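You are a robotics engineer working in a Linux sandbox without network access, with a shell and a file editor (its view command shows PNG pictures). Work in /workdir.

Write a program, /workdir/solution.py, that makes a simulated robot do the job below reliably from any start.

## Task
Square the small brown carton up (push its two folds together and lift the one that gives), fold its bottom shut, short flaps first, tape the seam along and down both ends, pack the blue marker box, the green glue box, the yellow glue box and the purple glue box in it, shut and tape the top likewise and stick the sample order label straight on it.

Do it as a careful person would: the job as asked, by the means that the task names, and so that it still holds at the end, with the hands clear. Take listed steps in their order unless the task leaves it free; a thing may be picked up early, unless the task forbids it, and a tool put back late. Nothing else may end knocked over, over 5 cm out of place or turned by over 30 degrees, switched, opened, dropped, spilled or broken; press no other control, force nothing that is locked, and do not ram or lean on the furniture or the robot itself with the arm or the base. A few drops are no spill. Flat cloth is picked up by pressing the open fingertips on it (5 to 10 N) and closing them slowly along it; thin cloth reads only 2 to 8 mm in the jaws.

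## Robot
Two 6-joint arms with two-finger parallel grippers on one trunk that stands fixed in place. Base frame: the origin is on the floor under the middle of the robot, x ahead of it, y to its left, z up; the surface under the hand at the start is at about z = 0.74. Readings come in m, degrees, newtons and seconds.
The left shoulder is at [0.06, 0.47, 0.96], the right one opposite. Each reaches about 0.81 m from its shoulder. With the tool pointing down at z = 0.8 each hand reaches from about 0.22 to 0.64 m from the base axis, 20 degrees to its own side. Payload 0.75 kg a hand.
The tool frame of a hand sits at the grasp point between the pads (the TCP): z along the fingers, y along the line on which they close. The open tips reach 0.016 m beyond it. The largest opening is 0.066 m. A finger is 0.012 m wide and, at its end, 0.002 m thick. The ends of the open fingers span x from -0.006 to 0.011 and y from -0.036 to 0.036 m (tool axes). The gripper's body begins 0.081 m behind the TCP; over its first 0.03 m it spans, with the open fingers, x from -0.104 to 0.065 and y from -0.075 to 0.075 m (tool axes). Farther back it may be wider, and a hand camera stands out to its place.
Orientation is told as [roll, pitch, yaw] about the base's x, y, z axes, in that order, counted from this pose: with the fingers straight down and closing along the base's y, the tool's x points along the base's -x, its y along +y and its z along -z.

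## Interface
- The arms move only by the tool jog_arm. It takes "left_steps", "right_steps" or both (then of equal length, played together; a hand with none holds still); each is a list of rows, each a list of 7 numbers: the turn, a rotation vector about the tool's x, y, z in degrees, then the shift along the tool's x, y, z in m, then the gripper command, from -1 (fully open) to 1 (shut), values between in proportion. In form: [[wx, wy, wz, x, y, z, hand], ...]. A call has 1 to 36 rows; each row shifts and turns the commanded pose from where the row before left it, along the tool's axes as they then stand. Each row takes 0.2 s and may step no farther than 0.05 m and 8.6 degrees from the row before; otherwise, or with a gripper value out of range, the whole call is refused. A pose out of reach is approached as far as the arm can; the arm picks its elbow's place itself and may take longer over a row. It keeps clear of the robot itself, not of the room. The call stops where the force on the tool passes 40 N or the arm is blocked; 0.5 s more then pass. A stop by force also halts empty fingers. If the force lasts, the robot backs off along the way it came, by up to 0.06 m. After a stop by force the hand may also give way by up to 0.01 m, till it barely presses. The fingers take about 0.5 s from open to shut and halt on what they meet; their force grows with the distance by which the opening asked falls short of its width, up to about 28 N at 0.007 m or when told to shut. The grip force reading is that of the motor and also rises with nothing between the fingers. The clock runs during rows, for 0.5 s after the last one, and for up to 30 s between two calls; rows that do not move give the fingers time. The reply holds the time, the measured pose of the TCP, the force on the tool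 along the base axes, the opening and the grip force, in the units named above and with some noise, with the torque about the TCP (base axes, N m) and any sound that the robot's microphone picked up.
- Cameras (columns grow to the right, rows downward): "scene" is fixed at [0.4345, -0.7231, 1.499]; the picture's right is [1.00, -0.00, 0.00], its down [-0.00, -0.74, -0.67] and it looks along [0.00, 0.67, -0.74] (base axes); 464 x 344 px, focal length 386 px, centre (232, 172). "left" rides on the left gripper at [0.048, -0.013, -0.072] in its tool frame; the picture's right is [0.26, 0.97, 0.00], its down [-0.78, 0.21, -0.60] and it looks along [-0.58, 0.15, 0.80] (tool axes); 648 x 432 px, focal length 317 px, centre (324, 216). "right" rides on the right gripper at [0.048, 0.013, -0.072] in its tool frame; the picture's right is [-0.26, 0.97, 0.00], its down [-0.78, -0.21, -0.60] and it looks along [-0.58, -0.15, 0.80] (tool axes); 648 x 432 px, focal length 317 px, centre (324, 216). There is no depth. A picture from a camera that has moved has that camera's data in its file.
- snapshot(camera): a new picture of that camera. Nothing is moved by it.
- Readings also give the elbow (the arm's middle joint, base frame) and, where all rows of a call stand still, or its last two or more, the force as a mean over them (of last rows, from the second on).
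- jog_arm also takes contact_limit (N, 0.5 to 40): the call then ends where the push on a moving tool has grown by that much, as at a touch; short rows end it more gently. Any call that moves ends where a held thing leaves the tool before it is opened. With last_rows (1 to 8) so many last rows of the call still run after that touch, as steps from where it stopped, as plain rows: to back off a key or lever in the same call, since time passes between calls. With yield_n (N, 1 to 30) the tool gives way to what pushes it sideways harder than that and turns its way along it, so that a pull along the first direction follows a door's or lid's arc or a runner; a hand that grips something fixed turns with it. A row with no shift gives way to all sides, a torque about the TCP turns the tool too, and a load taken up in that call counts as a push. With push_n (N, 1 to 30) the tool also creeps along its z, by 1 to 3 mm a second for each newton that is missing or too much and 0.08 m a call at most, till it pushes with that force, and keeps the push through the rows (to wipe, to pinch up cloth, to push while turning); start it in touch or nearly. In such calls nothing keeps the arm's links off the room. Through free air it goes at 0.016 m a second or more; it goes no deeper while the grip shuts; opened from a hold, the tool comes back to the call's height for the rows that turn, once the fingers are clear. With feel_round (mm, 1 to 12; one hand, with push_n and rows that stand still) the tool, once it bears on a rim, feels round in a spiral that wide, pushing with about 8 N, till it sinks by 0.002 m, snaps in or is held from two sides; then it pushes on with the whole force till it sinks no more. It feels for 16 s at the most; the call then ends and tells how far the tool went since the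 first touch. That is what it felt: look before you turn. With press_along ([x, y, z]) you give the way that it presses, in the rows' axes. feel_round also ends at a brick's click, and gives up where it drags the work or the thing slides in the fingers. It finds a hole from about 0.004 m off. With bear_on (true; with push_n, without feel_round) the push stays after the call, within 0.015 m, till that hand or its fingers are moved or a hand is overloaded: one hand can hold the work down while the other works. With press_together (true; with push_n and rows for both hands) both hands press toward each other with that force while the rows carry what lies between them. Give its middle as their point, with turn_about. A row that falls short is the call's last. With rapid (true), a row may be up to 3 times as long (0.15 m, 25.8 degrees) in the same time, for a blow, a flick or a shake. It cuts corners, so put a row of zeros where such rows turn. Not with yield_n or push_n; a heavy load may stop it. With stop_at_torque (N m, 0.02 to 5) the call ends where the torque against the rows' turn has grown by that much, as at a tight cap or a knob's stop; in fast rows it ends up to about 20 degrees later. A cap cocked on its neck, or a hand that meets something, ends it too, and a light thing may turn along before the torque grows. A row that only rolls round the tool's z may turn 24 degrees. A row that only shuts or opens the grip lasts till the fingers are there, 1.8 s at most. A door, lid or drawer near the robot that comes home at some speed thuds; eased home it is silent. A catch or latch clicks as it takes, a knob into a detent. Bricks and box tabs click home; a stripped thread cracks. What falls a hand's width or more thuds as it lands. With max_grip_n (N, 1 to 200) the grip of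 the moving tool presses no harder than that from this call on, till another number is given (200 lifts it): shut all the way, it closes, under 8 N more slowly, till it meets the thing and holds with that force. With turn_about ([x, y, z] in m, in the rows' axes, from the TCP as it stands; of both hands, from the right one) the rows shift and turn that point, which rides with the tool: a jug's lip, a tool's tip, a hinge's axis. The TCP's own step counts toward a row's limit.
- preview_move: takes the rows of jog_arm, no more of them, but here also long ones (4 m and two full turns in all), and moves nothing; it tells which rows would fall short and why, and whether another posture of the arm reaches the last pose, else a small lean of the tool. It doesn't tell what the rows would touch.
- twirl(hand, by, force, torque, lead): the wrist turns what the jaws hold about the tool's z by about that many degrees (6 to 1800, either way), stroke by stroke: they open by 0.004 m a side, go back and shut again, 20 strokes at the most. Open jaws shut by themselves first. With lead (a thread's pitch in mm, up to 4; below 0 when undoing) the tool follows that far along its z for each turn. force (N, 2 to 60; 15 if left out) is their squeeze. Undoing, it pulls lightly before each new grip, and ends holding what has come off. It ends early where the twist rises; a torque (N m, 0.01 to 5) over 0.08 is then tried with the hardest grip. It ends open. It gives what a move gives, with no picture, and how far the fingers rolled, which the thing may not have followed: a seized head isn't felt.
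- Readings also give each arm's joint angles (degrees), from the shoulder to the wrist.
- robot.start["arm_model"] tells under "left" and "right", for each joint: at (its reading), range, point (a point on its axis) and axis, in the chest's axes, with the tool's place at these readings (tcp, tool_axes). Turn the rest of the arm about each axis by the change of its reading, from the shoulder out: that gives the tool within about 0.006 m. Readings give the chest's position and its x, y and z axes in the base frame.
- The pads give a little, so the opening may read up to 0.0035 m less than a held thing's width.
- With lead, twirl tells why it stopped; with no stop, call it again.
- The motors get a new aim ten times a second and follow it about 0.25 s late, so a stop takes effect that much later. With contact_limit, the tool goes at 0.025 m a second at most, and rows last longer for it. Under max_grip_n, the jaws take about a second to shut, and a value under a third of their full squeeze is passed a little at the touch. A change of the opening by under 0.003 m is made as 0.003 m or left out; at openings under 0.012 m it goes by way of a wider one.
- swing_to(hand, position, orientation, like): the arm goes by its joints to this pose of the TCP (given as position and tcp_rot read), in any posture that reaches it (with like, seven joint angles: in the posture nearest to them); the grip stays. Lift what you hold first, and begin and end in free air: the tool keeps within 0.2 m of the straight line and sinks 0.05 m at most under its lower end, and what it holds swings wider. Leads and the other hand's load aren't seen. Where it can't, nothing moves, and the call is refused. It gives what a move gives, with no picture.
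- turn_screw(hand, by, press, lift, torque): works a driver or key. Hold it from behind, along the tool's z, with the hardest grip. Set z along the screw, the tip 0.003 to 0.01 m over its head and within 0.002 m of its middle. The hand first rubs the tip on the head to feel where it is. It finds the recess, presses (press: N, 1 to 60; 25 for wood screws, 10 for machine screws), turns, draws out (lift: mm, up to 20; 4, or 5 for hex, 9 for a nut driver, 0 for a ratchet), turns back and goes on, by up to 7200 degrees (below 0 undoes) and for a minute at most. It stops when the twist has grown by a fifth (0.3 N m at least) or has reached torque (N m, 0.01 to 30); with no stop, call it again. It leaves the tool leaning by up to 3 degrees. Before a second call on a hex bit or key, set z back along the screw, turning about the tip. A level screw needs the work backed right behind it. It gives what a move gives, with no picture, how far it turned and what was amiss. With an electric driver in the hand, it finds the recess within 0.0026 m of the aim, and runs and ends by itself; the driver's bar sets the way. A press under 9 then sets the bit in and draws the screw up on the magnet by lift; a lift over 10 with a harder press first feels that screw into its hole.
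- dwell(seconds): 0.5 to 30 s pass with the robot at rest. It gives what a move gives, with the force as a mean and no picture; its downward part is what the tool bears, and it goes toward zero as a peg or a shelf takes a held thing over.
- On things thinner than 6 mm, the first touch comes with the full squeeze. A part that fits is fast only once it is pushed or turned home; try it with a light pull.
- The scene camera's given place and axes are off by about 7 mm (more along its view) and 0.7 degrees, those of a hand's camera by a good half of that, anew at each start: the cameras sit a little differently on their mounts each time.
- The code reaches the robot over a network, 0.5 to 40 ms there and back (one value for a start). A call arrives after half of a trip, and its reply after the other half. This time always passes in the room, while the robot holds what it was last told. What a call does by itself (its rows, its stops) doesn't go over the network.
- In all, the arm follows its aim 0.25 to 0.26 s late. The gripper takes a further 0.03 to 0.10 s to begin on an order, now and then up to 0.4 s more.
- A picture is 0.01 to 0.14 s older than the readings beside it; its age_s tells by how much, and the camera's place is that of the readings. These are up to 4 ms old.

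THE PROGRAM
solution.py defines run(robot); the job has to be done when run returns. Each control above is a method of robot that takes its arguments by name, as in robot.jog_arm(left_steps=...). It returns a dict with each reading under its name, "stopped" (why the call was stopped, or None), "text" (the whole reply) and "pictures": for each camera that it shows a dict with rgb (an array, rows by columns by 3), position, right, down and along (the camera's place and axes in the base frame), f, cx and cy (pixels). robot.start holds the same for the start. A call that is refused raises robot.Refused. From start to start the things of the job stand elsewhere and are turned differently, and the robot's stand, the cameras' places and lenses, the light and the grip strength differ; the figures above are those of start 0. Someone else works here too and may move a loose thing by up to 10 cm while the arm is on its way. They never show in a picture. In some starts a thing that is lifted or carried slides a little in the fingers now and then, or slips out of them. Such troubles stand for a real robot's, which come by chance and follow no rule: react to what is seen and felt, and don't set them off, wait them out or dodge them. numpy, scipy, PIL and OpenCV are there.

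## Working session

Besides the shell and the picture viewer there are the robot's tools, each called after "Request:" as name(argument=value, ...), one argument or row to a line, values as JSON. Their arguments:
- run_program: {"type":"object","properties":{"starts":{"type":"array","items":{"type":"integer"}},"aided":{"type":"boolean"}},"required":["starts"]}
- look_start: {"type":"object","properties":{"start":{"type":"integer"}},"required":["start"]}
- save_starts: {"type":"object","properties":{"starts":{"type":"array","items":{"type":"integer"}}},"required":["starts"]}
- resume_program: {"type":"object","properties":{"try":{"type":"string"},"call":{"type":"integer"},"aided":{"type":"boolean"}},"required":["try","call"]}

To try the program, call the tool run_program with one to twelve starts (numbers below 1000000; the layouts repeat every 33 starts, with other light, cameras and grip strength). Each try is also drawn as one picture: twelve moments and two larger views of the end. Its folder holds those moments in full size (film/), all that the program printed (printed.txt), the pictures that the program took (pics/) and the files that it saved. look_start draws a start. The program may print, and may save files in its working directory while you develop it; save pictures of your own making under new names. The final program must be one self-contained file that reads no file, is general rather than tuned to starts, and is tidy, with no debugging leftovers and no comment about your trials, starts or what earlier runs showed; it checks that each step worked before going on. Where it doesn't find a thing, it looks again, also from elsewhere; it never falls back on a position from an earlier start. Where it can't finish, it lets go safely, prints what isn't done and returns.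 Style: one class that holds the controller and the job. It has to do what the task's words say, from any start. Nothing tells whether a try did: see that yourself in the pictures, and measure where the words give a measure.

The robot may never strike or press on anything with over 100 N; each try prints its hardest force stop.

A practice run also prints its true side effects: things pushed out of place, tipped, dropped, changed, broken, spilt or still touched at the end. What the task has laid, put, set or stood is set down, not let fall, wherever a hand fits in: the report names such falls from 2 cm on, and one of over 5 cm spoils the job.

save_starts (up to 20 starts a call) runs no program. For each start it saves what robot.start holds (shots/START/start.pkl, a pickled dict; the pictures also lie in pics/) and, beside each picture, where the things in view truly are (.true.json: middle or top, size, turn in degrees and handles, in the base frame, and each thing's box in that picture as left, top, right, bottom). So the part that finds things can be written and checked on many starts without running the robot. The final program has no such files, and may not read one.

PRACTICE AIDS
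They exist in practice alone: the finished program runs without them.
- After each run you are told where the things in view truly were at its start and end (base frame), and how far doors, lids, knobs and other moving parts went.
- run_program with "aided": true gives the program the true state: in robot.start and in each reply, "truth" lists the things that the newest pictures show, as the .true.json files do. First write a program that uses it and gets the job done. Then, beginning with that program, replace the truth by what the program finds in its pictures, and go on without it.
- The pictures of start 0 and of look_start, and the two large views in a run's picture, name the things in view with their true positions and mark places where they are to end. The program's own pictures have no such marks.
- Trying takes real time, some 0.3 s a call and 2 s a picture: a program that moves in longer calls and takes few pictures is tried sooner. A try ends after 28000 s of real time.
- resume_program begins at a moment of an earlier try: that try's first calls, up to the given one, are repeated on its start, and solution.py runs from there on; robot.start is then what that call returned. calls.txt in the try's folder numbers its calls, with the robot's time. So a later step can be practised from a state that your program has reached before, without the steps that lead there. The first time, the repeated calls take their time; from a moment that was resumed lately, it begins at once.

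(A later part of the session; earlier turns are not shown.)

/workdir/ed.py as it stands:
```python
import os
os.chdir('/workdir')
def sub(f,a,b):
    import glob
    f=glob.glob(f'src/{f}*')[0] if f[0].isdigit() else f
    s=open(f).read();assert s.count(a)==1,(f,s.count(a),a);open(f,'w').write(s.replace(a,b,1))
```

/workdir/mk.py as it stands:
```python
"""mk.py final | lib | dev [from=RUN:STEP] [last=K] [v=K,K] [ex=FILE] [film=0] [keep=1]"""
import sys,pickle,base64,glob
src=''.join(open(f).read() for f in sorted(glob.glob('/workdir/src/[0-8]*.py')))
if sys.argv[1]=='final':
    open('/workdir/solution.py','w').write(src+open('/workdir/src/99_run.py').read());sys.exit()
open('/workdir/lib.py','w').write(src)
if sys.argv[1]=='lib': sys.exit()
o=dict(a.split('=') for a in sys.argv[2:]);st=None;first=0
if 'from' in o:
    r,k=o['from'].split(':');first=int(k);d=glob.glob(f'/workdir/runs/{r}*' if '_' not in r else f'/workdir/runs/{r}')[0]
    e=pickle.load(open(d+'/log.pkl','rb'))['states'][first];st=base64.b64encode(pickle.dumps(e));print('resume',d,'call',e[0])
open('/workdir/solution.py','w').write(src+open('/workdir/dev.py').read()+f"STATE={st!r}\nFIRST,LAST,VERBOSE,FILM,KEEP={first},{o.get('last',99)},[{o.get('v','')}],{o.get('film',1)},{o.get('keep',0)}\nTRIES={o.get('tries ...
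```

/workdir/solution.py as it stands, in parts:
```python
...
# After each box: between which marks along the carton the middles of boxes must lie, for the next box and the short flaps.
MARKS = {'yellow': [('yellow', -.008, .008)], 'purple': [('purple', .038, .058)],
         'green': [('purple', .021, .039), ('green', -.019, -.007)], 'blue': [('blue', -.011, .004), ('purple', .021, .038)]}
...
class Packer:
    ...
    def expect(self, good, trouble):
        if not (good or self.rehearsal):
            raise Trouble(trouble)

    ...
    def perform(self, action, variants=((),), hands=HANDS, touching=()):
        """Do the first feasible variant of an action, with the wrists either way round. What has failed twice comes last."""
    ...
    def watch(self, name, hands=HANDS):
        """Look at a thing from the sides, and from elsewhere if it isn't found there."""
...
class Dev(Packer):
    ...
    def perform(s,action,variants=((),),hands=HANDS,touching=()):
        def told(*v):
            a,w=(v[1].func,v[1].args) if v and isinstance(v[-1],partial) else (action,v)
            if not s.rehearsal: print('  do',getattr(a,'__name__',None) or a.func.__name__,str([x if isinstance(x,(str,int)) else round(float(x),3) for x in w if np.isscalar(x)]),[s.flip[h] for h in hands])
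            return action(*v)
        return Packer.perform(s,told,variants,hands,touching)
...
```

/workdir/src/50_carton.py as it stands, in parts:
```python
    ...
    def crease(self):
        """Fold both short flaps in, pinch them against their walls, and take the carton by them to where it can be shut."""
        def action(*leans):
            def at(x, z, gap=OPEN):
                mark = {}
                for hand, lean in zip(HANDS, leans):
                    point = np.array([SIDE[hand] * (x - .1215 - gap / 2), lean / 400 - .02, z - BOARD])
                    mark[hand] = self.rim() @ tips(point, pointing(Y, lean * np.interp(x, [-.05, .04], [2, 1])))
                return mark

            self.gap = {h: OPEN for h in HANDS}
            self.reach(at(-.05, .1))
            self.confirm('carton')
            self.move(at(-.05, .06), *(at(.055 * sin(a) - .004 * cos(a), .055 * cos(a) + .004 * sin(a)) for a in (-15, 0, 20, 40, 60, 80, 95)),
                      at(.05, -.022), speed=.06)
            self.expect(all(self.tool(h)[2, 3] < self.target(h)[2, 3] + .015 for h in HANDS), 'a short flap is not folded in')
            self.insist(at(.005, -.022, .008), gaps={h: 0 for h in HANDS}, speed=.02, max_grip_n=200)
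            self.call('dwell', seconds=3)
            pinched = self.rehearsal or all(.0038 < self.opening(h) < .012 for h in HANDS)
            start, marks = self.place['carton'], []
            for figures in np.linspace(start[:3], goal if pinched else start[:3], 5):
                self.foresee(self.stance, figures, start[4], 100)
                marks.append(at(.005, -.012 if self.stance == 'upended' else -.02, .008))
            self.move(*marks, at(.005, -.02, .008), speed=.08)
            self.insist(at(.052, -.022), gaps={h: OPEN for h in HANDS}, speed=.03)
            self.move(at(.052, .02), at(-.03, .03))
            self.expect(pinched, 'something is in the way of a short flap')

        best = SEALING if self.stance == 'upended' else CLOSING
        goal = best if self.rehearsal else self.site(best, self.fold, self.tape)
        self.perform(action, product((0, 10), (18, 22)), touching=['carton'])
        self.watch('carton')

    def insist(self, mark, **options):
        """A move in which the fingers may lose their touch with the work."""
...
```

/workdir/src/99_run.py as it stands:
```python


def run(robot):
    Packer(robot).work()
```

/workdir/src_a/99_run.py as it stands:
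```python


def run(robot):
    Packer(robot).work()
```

View /workdir/runs/141_start349/film.png

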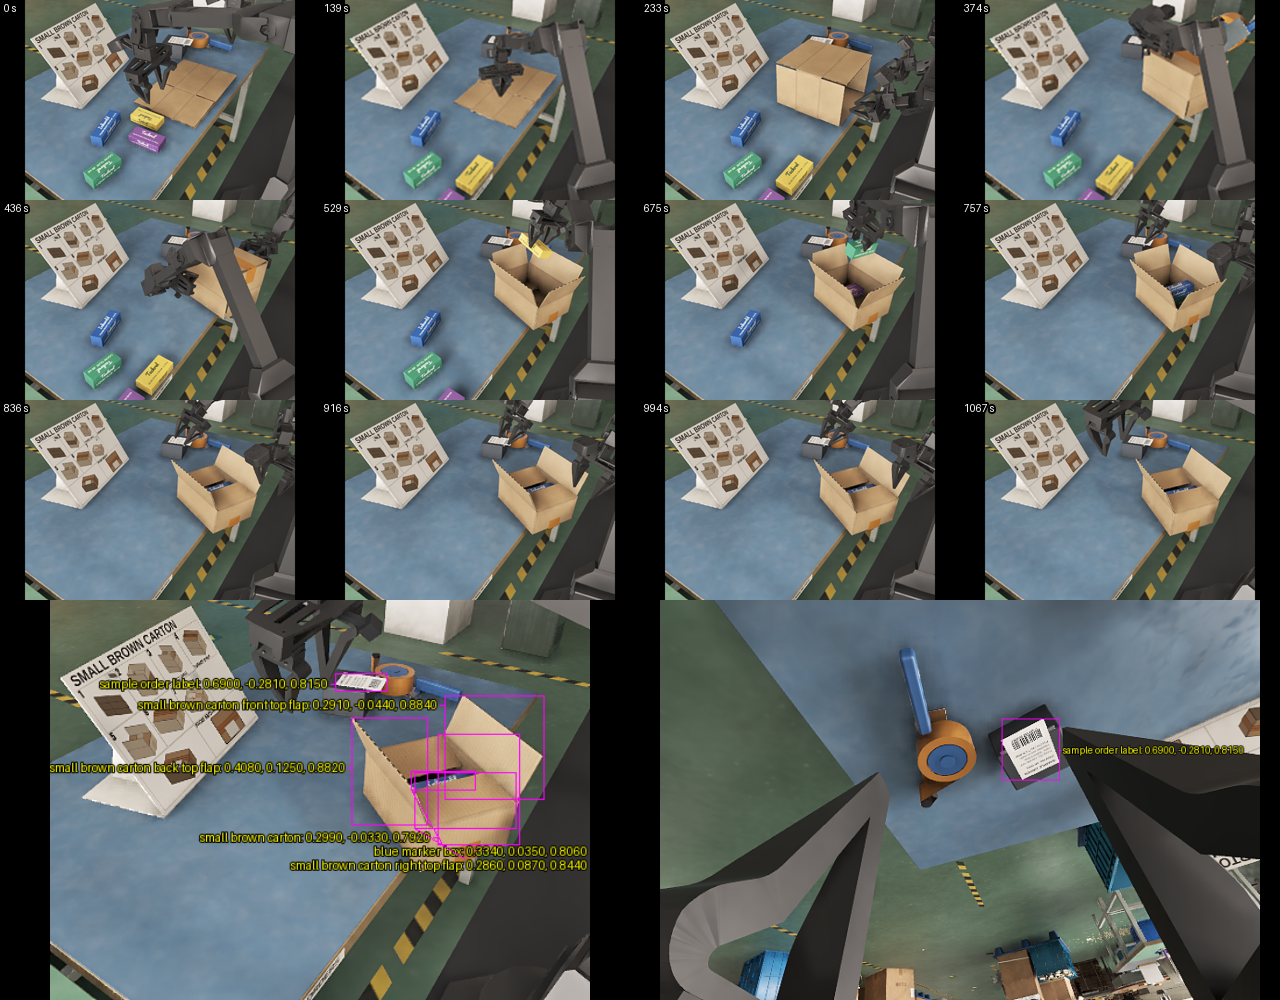

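```bash
cd /workdir && for d in runs/141_* runs/13[1268]_* runs/12[78]_*; do [ -f $d/out.txt ] || continue; echo -n "$(echo $d | cut -c15-) "; awk '/pack the yellow/{f=1} /== 14/{f=0} f' $d/out.txt | grep -E "inside" | sed -E 's/.*inside y=(-?[0-9]+).* y\((-?[0-9]+),(-?[0-9]+),(-?[0-9]+),.*/\1[\2 z\4]/; s/.*inside b=.* y\((-?[0-9]+),.*/end \1/' | grep -v inside | tr '\n' ' '; echo -n '| '; done 2>/dev/null; echo; ls runs/138_*/log.pkl; sed -n 1,185p src/50_carton.py | grep -n "def " ; sed -n 228,330p src/50_carton.py
```

```text
338 1[-2 z23] 1[-3 z23] end -3 | 339 9[3 z32] -9[-10 z32] 13[7 z31] 3[1 z30] 7[2 z30] end 2 | 340 9[3 z29] -1[-8 z29] -3[-10 z29] end -9 | 341 3[-1 z22] 3[0 z22] end 0 | 342 7[3 z25] 9[4 z24] -1[-1 z23] 3[0 z23] end 0 | 343 7[1 z24] 5[1 z24] end 0 | 344 9[4 z33] -5[-11 z32] -5[-10 z32] end -10 | 346 3[-1 z26] 3[-1 z25] end 0 | 348 9[7 z23] -5[-6 z22] -5[-7 z22] end -8 | 349 9[2 z31] -7[-9 z32] -5[-11 z31] end -10 | 320 0[-2 z23] 0[-4 z22] end -3 | 321 4[1 z25] 4[0 z23] end 0 | 322 4[0 z24] 4[-1 z24] end 0 | 323 3[1 z28] 3[0 z27] end 0 | 324 6[3 z31] 6[1 z31] end 4 | 325 4[1 z24] 2[-2 z23] end -2 | 326 8[4 z30] 11[7 z30] -2[-6 z30] -2[-6 z30] end -5 | 327 7[3 z31] 8[4 z31] -1[-4 z31] 0[-4 z31] end -4 | 328 2[-1 z24] 1[-2 z23] end -2 | 329 6[1 z28] 8[2 z27] end 3 | 330 4[1 z30] 3[-1 z29] end 0 | 331 6[3 z30] 7[3 z30] end 3 | 332 6[2 z25] 7[3 z23] end 3 | 350 3[2 z24] 5[2 z23] end 2 | 355 2[0 z25] 4[1 z25] end 0 | 333 | 334 7[2 z27] 7[3 z26] end 4 | 335 5[2 z24] 7[2 z24] end 1 | 336 11[5 z30] -3[-5 z30] -3[-8 z30] end -6 | 337 5[0 z27] 5[1 z26] end 1 | 362 9[5 z30] -3[-5 z30] 1[-5 z29] end -4 | 366 5[2 z24] 5[4 z23] end 4 | 368 7[2 z24] 5[2 z23] end 2 end 2 end 2 end 2 end 2 end 2 | 372 5[2 z26] 5[1 z25] end 2 end 2 | 378 7[3 z27] 7[3 z27] end 3 |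 380 3[0 z27] 3[0 z26] end 0 | 383 5[2 z23] 5[3 z23] end 2 | 387 -1[-4 z24] -1[-4 z23] end -4 | 389 7[2 z29] 7[1 z29] end 2 | 307 6[1 z36] 7[2 z36] end 3 | 308 5[3 z27] 5[3 z26] end 2 | 312 7[3 z31] 8[3 z31] end 3 | 313 5[1 z29] 6[1 z28] end 2 | 314 2[0 z23] 4[0 z23] end 1 | 315 7[3 z28] 8[4 z27] end 3 | 316 6[3 z29] 7[2 z29] end 4 | 317 | 318 7[5 z25] 9[5 z24] -1[-4 z24] -1[-4 z23] end -3 | 319 -1[-3 z23] 0[-3 z22] end -4 | 
runs/138_start366/log.pkl
runs/138_start378/log.pkl
4:    def rim(self):
8:    def foresee(self, stance, figures, long=0., short=0.):
15:    def drag(self, goal):
17:        def slide(across, tilt):
18:            def at(figures, z):
36:    def site(self, best, *steps, sliding=False):
38:        def workable(figures, wary):
51:    def slide(self, goal):
53:        def action(*tilts):
54:            def at(figures, out=0., up=0.):
71:    def handily(self, best, step):
78:    def feel_table(self):
87:    def square(self):
92:        def left(out, z=0.):
95:        def right(radius, angle, tilt, z=0., pivot=0.):
98:        def top(angle, z=0.):
101:        def span():
104:        def action(late, slide, way):
155:    def upend(self):
157:        def action(up, lean, *end):
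158:            def at(angle, lift=0., back=0.):

    def fold(self):
        """Fold both long flaps in at once, and hold them down till their creases have taken it."""
        def action(most):
            def at(a, z=0.):
                p = rx(a) @ (0, .002, .062) + (0, .0865, z + .002)
                tilt = np.interp(a, [0, 70], [20, most])
                return {h: self.rim() @ corner(p * (1, SIDE[h], 1), pointing(-SIDE[h] * Y, tilt)) for h in HANDS}

            first, self.gap = min(self.place['carton'][[4, 6]].min(), 0) - 18, {h: OPEN for h in HANDS}
            self.reach(at(first, .05))
            self.confirm('carton')
            self.move(at(first))
            self.move(*(at(a) for a in np.linspace(first, 92, 9)[1:]), speed=.05)
            self.call('dwell', seconds=4)
            self.move(at(75), at(50), at(30), at(30, .04), speed=.08)
            self.foresee(self.stance, self.place['carton'], 52, 100)

        self.perform(action, [(48,), (44,), (40,)], touching=['carton'])
        self.watch('carton')
        self.expect(self.place['carton'][[4, 6]].min() > 35, 'the long flaps do not stay in')

    def turn_over(self):
        """Clamp the carton by its long walls. The right hand rolls it over, with the left fingertips for a pivot."""
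        def action(share):
            def at(angle, lift=0., out=0.):
                z = max(.106 * cos(angle), -.0845 * cos(angle)) + .1233 * abs(sin(angle)) + lift
                T = flat_pose(*(start + angle / 180 * (goal - start)), TABLE + z)
                down, dip = ry(angle) @ -Z, np.interp(angle, [0, 60, 120, 180], [7, 0, 0, -9])
                return {LEFT: T @ tips((.0883 + out) * Y, pointing(-Y, 81)),
                        RIGHT: T @ tips(-(.0883 + out) * Y, frame(Y * cos(dip) + down * sin(dip), -down) @ rz(12))}

            start, across, self.gap = self.place['carton'][:3], self.rim()[:3, 1], {LEFT: 0, RIGHT: OPEN}
            goal = start + share * (np.maximum(FILLING, (self.table[0, 0] + .045, -1, -90)) - start)
            self.reach(at(0, .04, .035))
            self.confirm('carton')
            self.move(at(0, 0, .02), at(0, 0, .006))
            self.settle(*HANDS)
            self.move(at(0), speed=.03)
            self.press({h: -14 * SIDE[h] * across for h in HANDS})
            self.move(at(0, .02), speed=.04)
            self.move(*(at(angle, .02) for angle in range(15, 181, 15)), speed=.08, turn=25)
            self.move(at(180, -.001), speed=.03)
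            self.press({h: 0 * Z for h in HANDS})
            self.move(at(180, 0, .015), at(180, .04, .035), speed=.05)
            self.foresee('upright', goal)

        if self.stance != 'upright':
            self.perform(action, [(1,), (.5,), (0,)], touching=['carton'])
            self.watch('carton')

    def flare(self):
        """Bend the top flaps outward, so that there is room for the hand between them."""
        def action(side, half, flap, turns):
            def at(a, up=0., back=0.):
                return {h: self.rim() @ tips(SIDE[h] * side * (half + flap * sin(a) + .031 - back) + (flap * cos(a) - .018 + up) * Z, R)
                        for h, R in zip(HANDS, turns)}

            self.gap = {h: OPEN for h in HANDS}
            self.reach(at(0, .04, .015))
            self.confirm('carton')
            self.move(at(0, 0, .015))
            self.move(at(0), at(12), at(25), at(38), speed=.05)
            self.call('dwell', seconds=3)
            self.move(at(15), at(15, .04))

        self.perform(partial(action, Y, .0865, LONG_FLAP), [([pointing(-X, -t)] * 2,) for t in (10, 18)], touching=['carton'])
        self.foresee('upright', self.place['carton'], -19)
        self.perform(partial(action, -X, .1215, SHORT_FLAP), [([pointing(-Y, 0), pointing(Y, t)],) for t in (25, 32, 39)],
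                     touching=['carton'])
        self.foresee('upright', self.place['carton'], -19, -19)
        self.watch('carton')
```

```bash
cd /workdir && python3 - <<'E'
from ed import *
sub('00',"'yellow': [('yellow', -.008, .008)]","'yellow': [('yellow', -.002, .012)]")
sub('50','''        """Fold both short flaps in, pinch them against their walls, and take the carton by them to where it can be shut."""
''','''        """Fold both short flaps in, pinch them against their walls, and take the carton by them to where it can be shut.
        A top flap that meets a box on its way to the wall is bent twice as far as it goes; the long flaps press it home."""
''')
sub('50',"""            self.expect(pinched, 'something is in the way of a short flap')
""","""            self.expect(pinched or self.stance == 'upright' and self.tries, 'something is in the way of a short flap')
""")
sub('50',"""        self.perform(action, product((0, 10), (18, 22)), touching=['carton'])
        self.watch('carton')
""","""        self.perform(action, product((0, 10), (18, 22)), touching=['carton'])
        self.watch('carton')
        self.expect(self.place['carton'][[5, 7]].min() > 50, 'the short flaps do not stay in')
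""")
E
sed -n 34,77p src/50_carton.py; grep -h -A6 "== 4 \|== 14 " runs/141_*/out.txt runs/138_*/out.txt | grep " see " | sed -E 's/.*carton +\(([^)]*)\).*/\1/' | cut -d, -f6,8 | sort | uniq -c
python3 mk.py dev from=141_start346:10 tries=8 && sed -i "s/'yellow': \[('yellow', -.002, .012)/'yellow': [('yellow', -.02, -.006)/" solution.py
```

```text
        self.watch('carton')

    def site(self, best, *steps, sliding=False):
        """A place for the standing carton, as near as can be to the best one, at which these steps can be done."""
        def workable(figures, wary):
            if sliding:
                self.slide(figures)
            self.wary = wary
            self.foresee(self.stance, figures, *self.place['carton'][4:6])
            for step in steps:
                step()

        best = np.maximum(best, (self.table[0, 0] + .045, -1, -90))
        places = best + np.array(list(product((0, .015, .03), np.arange(-3, 5) * .015, (0, 5, -5, 10))))
        places = sorted(places, key=lambda f: norm((f - best) * [1, 1, .003]))[:50]
        return next((f for wary in (1, .4, 0) for f in places if self.feasible(workable, f, wary)), best)

    def slide(self, goal):
        """Slide the standing carton to a goal between the open fingers of both hands."""
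        def action(*tilts):
            def at(figures, out=0., up=0.):
                T = flat_pose(*figures, self.rim()[2, 3] - .03 + up)
                return {h: T @ corner(SIDE[h] * (.0883 + out) * Y, pointing(-SIDE[h] * Y, tilt)) for h, tilt in zip(HANDS, tilts)}

            start, self.gap = self.place['carton'], {h: OPEN for h in HANDS}
            self.reach(at(start[:3], .045, .03))
            self.confirm('carton')
            self.move(at(start[:3], .02), at(start[:3]), speed=.05)
            self.press({h: -6 * SIDE[h] * self.rim()[:3, 1] for h in HANDS})
            self.move(*(at(figures) for figures in np.linspace(start[:3], goal, 4)[1:]), speed=.04, turn=10)
            self.press({h: 0 * Z for h in HANDS})
            self.move(at(goal, .02), at(goal, .045, .03), speed=.05)
            self.foresee(self.stance, goal, *start[4:6])

        self.perform(action, product((78, 68, 58), repeat=2), touching=['carton'])
        self.watch('carton')

    def handily(self, best, step):
        """Do a step on the standing carton. If it stands badly for that, free the hands and slide it first."""
        if not self.feasible(step):
            self.free_hands()
            self.slide(self.site(best, step, sliding=True))
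        step()

      1 -20,-24
     25 100,100
      1 60,60
      1 98,100
      9 99,100
resume /workdir/runs/141_start346 call 288
```

```bash
cd /workdir && grep -A6 "== 4 \|== 14 " runs/141_*/out.txt runs/138_*/out.txt | grep -B3 -A2 -E " see .*,-20,-?[0-9]+,-24\)" | cut -c1-170
```

```text
runs/138_start383/out.txt:== 14 fold the short top flaps n513 t1046
runs/138_start383/out.txt-  do action [78, 58] [0, 1]
runs/138_start383/out.txt-  conf 517 carton (-1,-1,1) 51 8
runs/138_start383/out.txt-  see 527 carton  (378,24,-25,91,-19,-20,-18,-24) moved(-2,-1,0) err(0,-1,1) 0.93 281
runs/138_start383/out.txt-  do action [0, 18] [0, 0]
runs/138_start383/out.txt-  conf 531 carton (-1,0,0) 80 5
```

Request:
resume_program(
  try="141_start346",
  call=288,
  aided=true,
)

```text
start 346: the program ran to its end; ended at 1072 s after 304 calls; force stops 0; side effects: sample carton right is still touched; picture: runs/142_start346/film.png
truly, at the start (base frame, m): blue marker box middle [0.513, 0.247, 0.76], turned -163.0 degrees; small brown carton inside top [0.341, 0.009, 0.828], turned -86.0 degrees; green glue box middle [0.459, 0.397, 0.761], turned 104.0 degrees; yellow glue box middle [0.355, 0.188, 0.754], turned 1.0 degrees; purple glue box middle [0.254, 0.352, 0.754], turned 68.0 degrees; sample order label middle [0.447, -0.393, 0.815], turned -77.0 degrees; small brown carton back bottom flap middle [0.304, -0.164, 0.752], turned to 0.0 degrees (shut 90.0, open 0.0); small brown carton front bottom flap middle [0.292, 0.006, 0.742], turned to 0.0 degrees (shut 90.0, open 0.0); small brown carton back wall middle [0.398, -0.157, 0.752], turned to 178.0 degrees (shut 90.0, open 0.0); small brown carton left bottom flap middle [0.293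, 0.041, 0.749], turned to 0.0 degrees (shut 90.0, open 0.0); small brown carton left wall middle [0.383, 0.048, 0.749], turned to 2.0 degrees (shut 90.0, open 0.0); small brown carton back top flap middle [0.492, -0.15, 0.752], turned to 0.0 degrees (shut 90.0, open 0.0); small brown carton front top flap middle [0.479, 0.02, 0.742], turned to 0.0 degrees (shut 90.0, open 0.0); small brown carton left top flap middle [0.473, 0.054, 0.749], turned to 0.0 degrees (shut 90.0, open 0.0); label feeder middle [0.472, -0.387, 0.777], turned -77.0 degrees
truly, at the end (base frame, m): small brown carton middle [0.284, -0.308, 0.792], turned 155.0 degrees; blue marker box middle [0.312, -0.232, 0.806], turned 65.0 degrees; purple glue box middle [0.338, -0.269, 0.761], turned 66.0 degrees; sample order label middle [0.447, -0.393, 0.815], turned -77.0 degrees; small brown carton front top flap middle [0.299, -0.277, 0.87], turned to 51.0 degrees (shut 90.0, open 0.0); small brown carton left top flap middle [0.391, -0.263, 0.828], turned to 104.9 degrees (shut 90.0, open 0.0); small brown carton back top flap middle [0.353, -0.15, 0.886], turned to 2.7 degrees (shut 90.0, open 0.0); label feeder middle [0.472, -0.387, 0.777], turned -77.0 degrees; small brown carton right top flap middle [0.248, -0.193, 0.842], turned to 85.9 degrees (shut 90.0, open 0.0); blue tape gun middle [0.401, -0.569, 0.769], turned 22.0 degrees; small brown carton left bottom flap middle [0.39, -0.263, 0.745], turned to 89.7 degrees (shut 90.0, open 0.0); small brown carton back wall middle [0.353, -0.148, 0.792], turned to 91.9 degrees (shut 90.0, open 0.0); small brown carton right wall middle [0.209, -0.176, 0.792], turned to 88.1 degrees (shut 90.0, open 0.0)
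truly, parts that move: small brown carton back bottom flap turns from 90 (shut) to 0 (open) degrees: 0 at the start, 0 to 90.8 on the way, 90.2 at the end; small brown carton front bottom flap turns from 90 (shut) to 0 (open) degrees: 0 at the start, -1.3 to 90.8 on the way, 90.2 at the end; small brown carton back wall turns from 90 (shut) to 0 (open) degrees: 178 at the start, 45.7 to 178 on the way, 91.9 at the end; small brown carton left bottom flap turns from 90 (shut) to 0 (open) degrees: 0 at the start, -1.5 to 172 on the way, 89.7 at the end; small brown carton left wall turns from 90 (shut) to 0 (open) degrees: 2 at the start, 2 to 134.3 on the way, 88.1 at the end; small brown carton back top flap turns from 90 (shut) to 0 (open) degrees: 0 at the start, -40.3 to 3 on the way, 2.7 at the end; small brown carton front top flap turns from 90 (shut) to 0 (open) degrees: 0 at the start, -40.5 to 87 on the way, 51 at the end; small brown carton left top flap turns from 90 (shut) to 0 (open) degrees: 0 at the start, -40.2 to 172 on the way, 104.9 at the end
```

```bash
cd /workdir && cut -c1-200 runs/142_*/out.txt | grep -v "conf\|heard"
```

```text
== 10 pack the yellow box n288 t516
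  do pick [0, 0, 0] [0]
  inspect 298 (-2,0,0,0,-1,0) 0.99 131 
  do lower [0, 0] [0]
  inspect 301 (2,0,1,0,2,0) 0.83 82 
  inside y=5,16 y(2,42,28,0,1)
  do nudge [12, 180] [0]
  tight left 3
  inside y=-17,18 y(-18,50,26,-10,2)
  do shove [0, 0] [0]
  inside y=-17,30 y(-20,59,23,0,5)
[327] end B(332,-51,792) y153 t90 BB90 BT-20 FT-20 LT-20 LW88 RB92 RT-20 
== 11 pack the purple box n327 t591
  do pick [180, 22, 0] [0]
  inspect 338 (-1,0,0,0,0,0) 0.99 90 
  do lower [6, 0] [0]
  inspect 341 (0,0,0,0,0,0) 0.98 65 
  inside p=46,-84 y(-21,59,22,0,4) p(44,-29,22,-88,1)
[350] end B(332,-52,792) y153 t90 BB90 BT-20 FT-20 LT-20 LW88 RB91 RT-20 
== 12 pack the green box n350 t631
  do pick [180, 22, -10] [0]
  inspect 359 (0,-1,0,0,0,0) 0.96 72 
  do lower [0, 0] [0]
  inspect 362 (0,0,-1,0,0,0) 0.99 78 
  inside p=56,-84 y(-21,59,21,0,3) p(53,-30,21,89,0) g(-9,-27,25,-90,0)
  do nudge [20, 180] [0]
  inside p=34,-84 y(-21,58,21,0,3) p(34,-29,21,-89,0) g(-14,-26,25,-89,0)
  inside g=-13,-74 y(-21,58,21,0,3) p(34,-29,21,-89,0) g(-14,-26,25,-89,0)
[381] end B(328,-50,792) y152 t90 BB90 BT-20 FT-20 LT-20 LW88 RB90 RT-20 
== 13 pack the blue box n381 t694
  do pick [0, 22, 0] [0]
  inspect 392 (-2,0,0,0,-1,0) 0.97 116 
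  do lower [0, 0] [0]
  inspect 395 (0,0,0,0,0,0) 0.92 84 
  inside b=-2,-73 y(-21,58,21,0,3) p(34,-29,21,-89,0) g(-14,-26,25,-89,0) b(-2,-7,66,-90,0)
  inside p=36,-84 y(-21,58,21,0,3) p(34,-29,21,-89,0) g(-14,-26,25,-89,0) b(-2,-7,66,-90,0)
[410] end B(328,-50,792) y152 t90 BB90 BT-20 FT-20 LT-20 LW88 RB90 RT-20 
== 14 fold the short top flaps n410 t739
  do action [0, 18] [0, 0]
Trying to fold the short top flaps: something is in the way of a short flap
  see 430 carton  (370,31,-28,90,-20,100,-14,100) moved(-3,2,-1) err(9,2,1) 0.94 300
  do action [0, 18] [0, 0]
  see 444 carton  (364,34,-30,90,-20,100,-19,100) moved(-6,2,-1) err(9,2,0) 0.98 313
[446] end B(314,-45,792) y150 t90 BT-20 FT-20 LB90 LT105 LW88 RB90 RT83 
== 15 fold the long top flaps n446 t805
  do action [40] [0, 0]
  see 457 carton NOT (364,34,-30,90,52,100,52,100) moved(0,0,0) err(38,54,0) 0.34 95 0.30 111 upright 13
  see 461 carton  (335,-18,-29,90,6,61,4,58) moved(-29,-52,0) err(9,2,1) 0.86 534 0.78 429 upright 7
Trying to fold the long top flaps: the long flaps do not stay in
  see 468 carton  (334,-18,-29,91,42,68,4,71) moved(-1,0,0) err(8,2,1) 0.89 289
  do action [78, 58] [0, 1]
  tight right 6
SHORT 474 ["right hand out of reach, approached as far as the arm can: row 1 (row 1: the arm would meet the robot's body; short by 0.012 m and 1.0 degrees)"]
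Trying to fold the long top flaps: the robot is in its own way
  see 487 carton  (335,-19,-29,91,46,81,4,81) moved(1,-1,0) err(9,2,1) 0.94 308
  do action [78, 58] [0, 1]
  tight right 6
  see 500 carton  (379,-56,-21,90,42,77,44,76) moved(-7,-1,-1) err(9,2,0) 0.77 231 0.26 104 upright 13
  do action [48] [0, 0]
  see 512 carton  (356,-110,-19,91,-9,100,4,100) moved(-23,-54,2) err(9,2,2) 0.80 226 0.78 214 upright 13
Trying to fold the long top flaps: the long flaps do not stay in
  see 519 carton  (357,-110,-20,91,-5,99,4,100) moved(0,0,-1) err(9,2,1) 0.73 209 0.39 94 upright 13
  do action [48] [0, 0]
  see 531 carton NOT (357,-110,-20,90,52,100,52,100) moved(0,0,0) err(32,57,1) 0.27 102 0.25 79 upright 13
  see 535 carton NOT (357,-110,-20,90,52,100,52,100) moved(0,0,0) err(32,57,1) 0.34 260 0.26 198 upright 13
  see 539 carton NOT (357,-110,-20,90,52,100,52,100) moved(0,0,0) err(32,57,1) 0.31 353 0.26 281 upright 13
Trying to fold the long top flaps: the carton is not to be seen
  see 548 carton NOT (357,-110,-20,90,52,100,52,100) moved(0,0,0) err(32,57,1) 0.24 89 0.23 82 upright 13
  see 552 carton  (334,-164,-20,90,10,19,4,16) moved(-23,-55,1) err(9,2,1) 0.77 385 0.38 209 upright 13
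  do action [48] [0, 0]
  see 564 carton NOT (334,-164,-20,90,52,100,52,100) moved(0,0,0) err(16,64,5) 0.35 77 0.34 77 upright 13
  see 568 carton  (329,-226,-25,90,9,12,4,17) moved(-5,-62,-5) err(11,2,0) 0.78 377 0.28 161 upright 13
Trying to fold the long top flaps: the long flaps do not stay in
  see 579 carton  (326,-224,-24,91,17,19,4,17) moved(-3,2,0) err(8,4,1) 0.74 182 0.35 99 upright 13
Trying to fold the long top flaps: the arms cannot get at it
Trying to fold the long top flaps: the arms cannot get at it
Trying to fold the long top flaps: the arms cannot get at it
[590] end B(284,-308,792) y155 t90 BT3 FT51 LB90 LT105 LW88 RT86 
Not done: fold the long top flaps; tape the top; put the gun back; stick the label on; rub the label down; take the hands away
time 1071.8 calls 592
```

```bash
cd /workdir && python3 - <<'E'
from ed import *
sub('50','''        """Fold both short flaps in, pinch them against their walls, and take the carton by them to where it can be shut.
        A top flap that meets a box on its way to the wall is bent twice as far as it goes; the long flaps press it home."""
''','''        """Fold both short flaps in, pinch them against their walls, and take the carton by them to where it can be shut."""
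''')
sub('50',"pinched or self.stance == 'upright' and self.tries,","pinched,")
E
for s in 338 341; do awk '/== 16 /{f=1} /== 17 /{f=0} f' runs/141_start$s/out.txt | cut -c1-170; done; grep -n -A14 "def listen\|def follow" src/10_motion.py
```

```text
== 16 tape the top n464 t857
  do action [50, 0] [0]
  conf 467 gun (-2,1,-1) 174 113
  conf 471 gun (-2,1,-2) 184 96
  do show_gun [20] [0]
  inspect 482 (5,0,-3,1,-3,1) 0.77 162 true roller(1,2,5) centre(1,0,-2)
  do stroke [20] [0, 0]
  conf 486 carton (0,0,0) 86 0
[496] follow 0 R(511,-89,1014) e(-4,4,4) F(10,3,-6) g22| roller(132,20,-31) model(126,5,-31) B(357,-135,792) y160 t90 BT91 FT91 LT104 LW88 RB90 RT104 
Trying to tape the top: the tape does not take on the far end
  see 507 carton  (386,-55,-20,90,89,100,64,100) moved(-1,0,0) err(2,-3,0) 0.95 186
  do show_gun [20] [0]
  inspect 514 (-5,0,6,1,-2,0) 0.75 154 true roller(0,2,1) centre(0,0,-1)
  do stroke [20] [0, 0]
  conf 518 carton (1,-2,0) 82 0
    527 heard: rip
[528] follow 0 R(506,-97,1011) e(-5,3,-2) F(9,0,-6) g22| roller(132,1,-35) model(124,1,-36) B(355,-133,792) y159 t90 BT91 FT91 LT104 LW88 RB90 RT104 
    529 heard: rip
    532 heard: rip
    533 heard: rip, rip
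    538 heard: rip, rip, rip, rip
    541 heard: rip
[542] follow 0 R(97,52,930) e(3,-2,-4) F(-9,3,-2) g23| roller(-138,4,-35) model(-133,-4,-15) B(356,-134,792) y159 t90 BT91 FT90 LT104 LW88 RB90 RT104 
    543 heard: rip, snap, rip
    545 heard: snap
  see 549 carton  (386,-52,-20,91,87,100,90,100) moved(0,3,0) err(3,-1,0) 0.99 203
[551] end B(356,-134,792) y160 t90 BB90 BT91 FT90 LT104 LW88 RT104 
== 16 tape the top n443 t820
  do action [50, 0] [0]
  conf 446 gun (1,0,0) 242 61
  conf 449 gun (1,1,0) 197 108
  do show_gun [20] [0]
  inspect 460 (-1,0,2,0,5,0) 0.81 202 true roller(1,-4,-3) centre(1,-3,0)
  do stroke [20] [0, 0]
  conf 464 carton (-1,0,0) 90 5
[471] follow 0 R(508,-99,1006) e(-4,3,-5) F(11,3,-5) g22| roller(137,16,-45) model(125,1,-39) B(360,-139,792) y160 t90 BT91 FT90 LT104 LW88 RT104 
Trying to tape the top: the tape does not take on the far end
  see 482 carton  (385,-56,-20,90,89,100,90,100) moved(-2,1,0) err(-2,0,0) 0.91 173
  do show_gun [20] [0]
  inspect 489 (6,-1,5,0,-9,0) 0.84 190 true roller(1,-5,2) centre(1,-3,0)
  do stroke [20] [0, 0]
  conf 493 carton (0,0,0) 99 4
    502 heard: rip
[503] follow 0 R(504,-96,1016) e(-6,2,-3) F(5,-2,-9) g22| roller(137,-5,-38) model(124,0,-37) B(358,-138,792) y160 t90 BT91 FT90 LT104 LW88 RT104 
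    504 heard: rip
    507 heard: rip
    508 heard: rip
    513 heard: rip, rip, rip, rip
    518 heard: rip
[519] follow 0 R(94,55,934) e(5,-1,-2) F(-7,3,-2) g22| roller(-134,3,-28) model(-130,-4,-12) B(357,-137,792) y159 t90 BT91 FT91 LT104 LW88 RT104 
    520 heard: rip
    522 heard: snap
  see 526 carton  (384,-55,-20,91,86,100,86,100) moved(0,1,0) err(-2,0,1) 0.99 208
[528] end B(358,-137,792) y159 t90 BT91 FT91 LT104 LW88 RT104 
68:    def listen(self, sound, trouble):
69-        """Expect a sound since the last time."""
70-        heard, self.heard = self.heard, ''
71-        self.expect(sound in heard, trouble)
72-
73-    def read(self, hand):
74-        R = Rotation.from_euler('xyz', self.reply[hand + '_tcp_rot'], degrees=True).as_matrix() @ TOOL_DOWN
75-        return pose(self.reply[hand + '_position'], R)
76-
77-    def joints(self, hand):
78-        return np.delete(self.reply[hand + '_joint angles'], 2)
79-
80-    def target(self, hand):
81-        return forward(self.arm[hand], self.goal[hand])
82-
--
203:    def follow(self, hand, way):
204-        """Where a pushing hand has sunk in, go after it so that the push keeps up. Returns by how much."""
205-        total = 0
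206-        for _ in range(2):
207-            more = min((self.tool(hand) - self.target(hand))[:3, 3] @ way - .004, .016 - total)
208-            if more > .002:
209-                self.shift({hand: more * way}, speed=.02)
210-                total += more
211-        return total
```

```bash
cd /workdir && python3 mk.py dev tries=8 && cp -r src src_b
```

```text
(no output)
```

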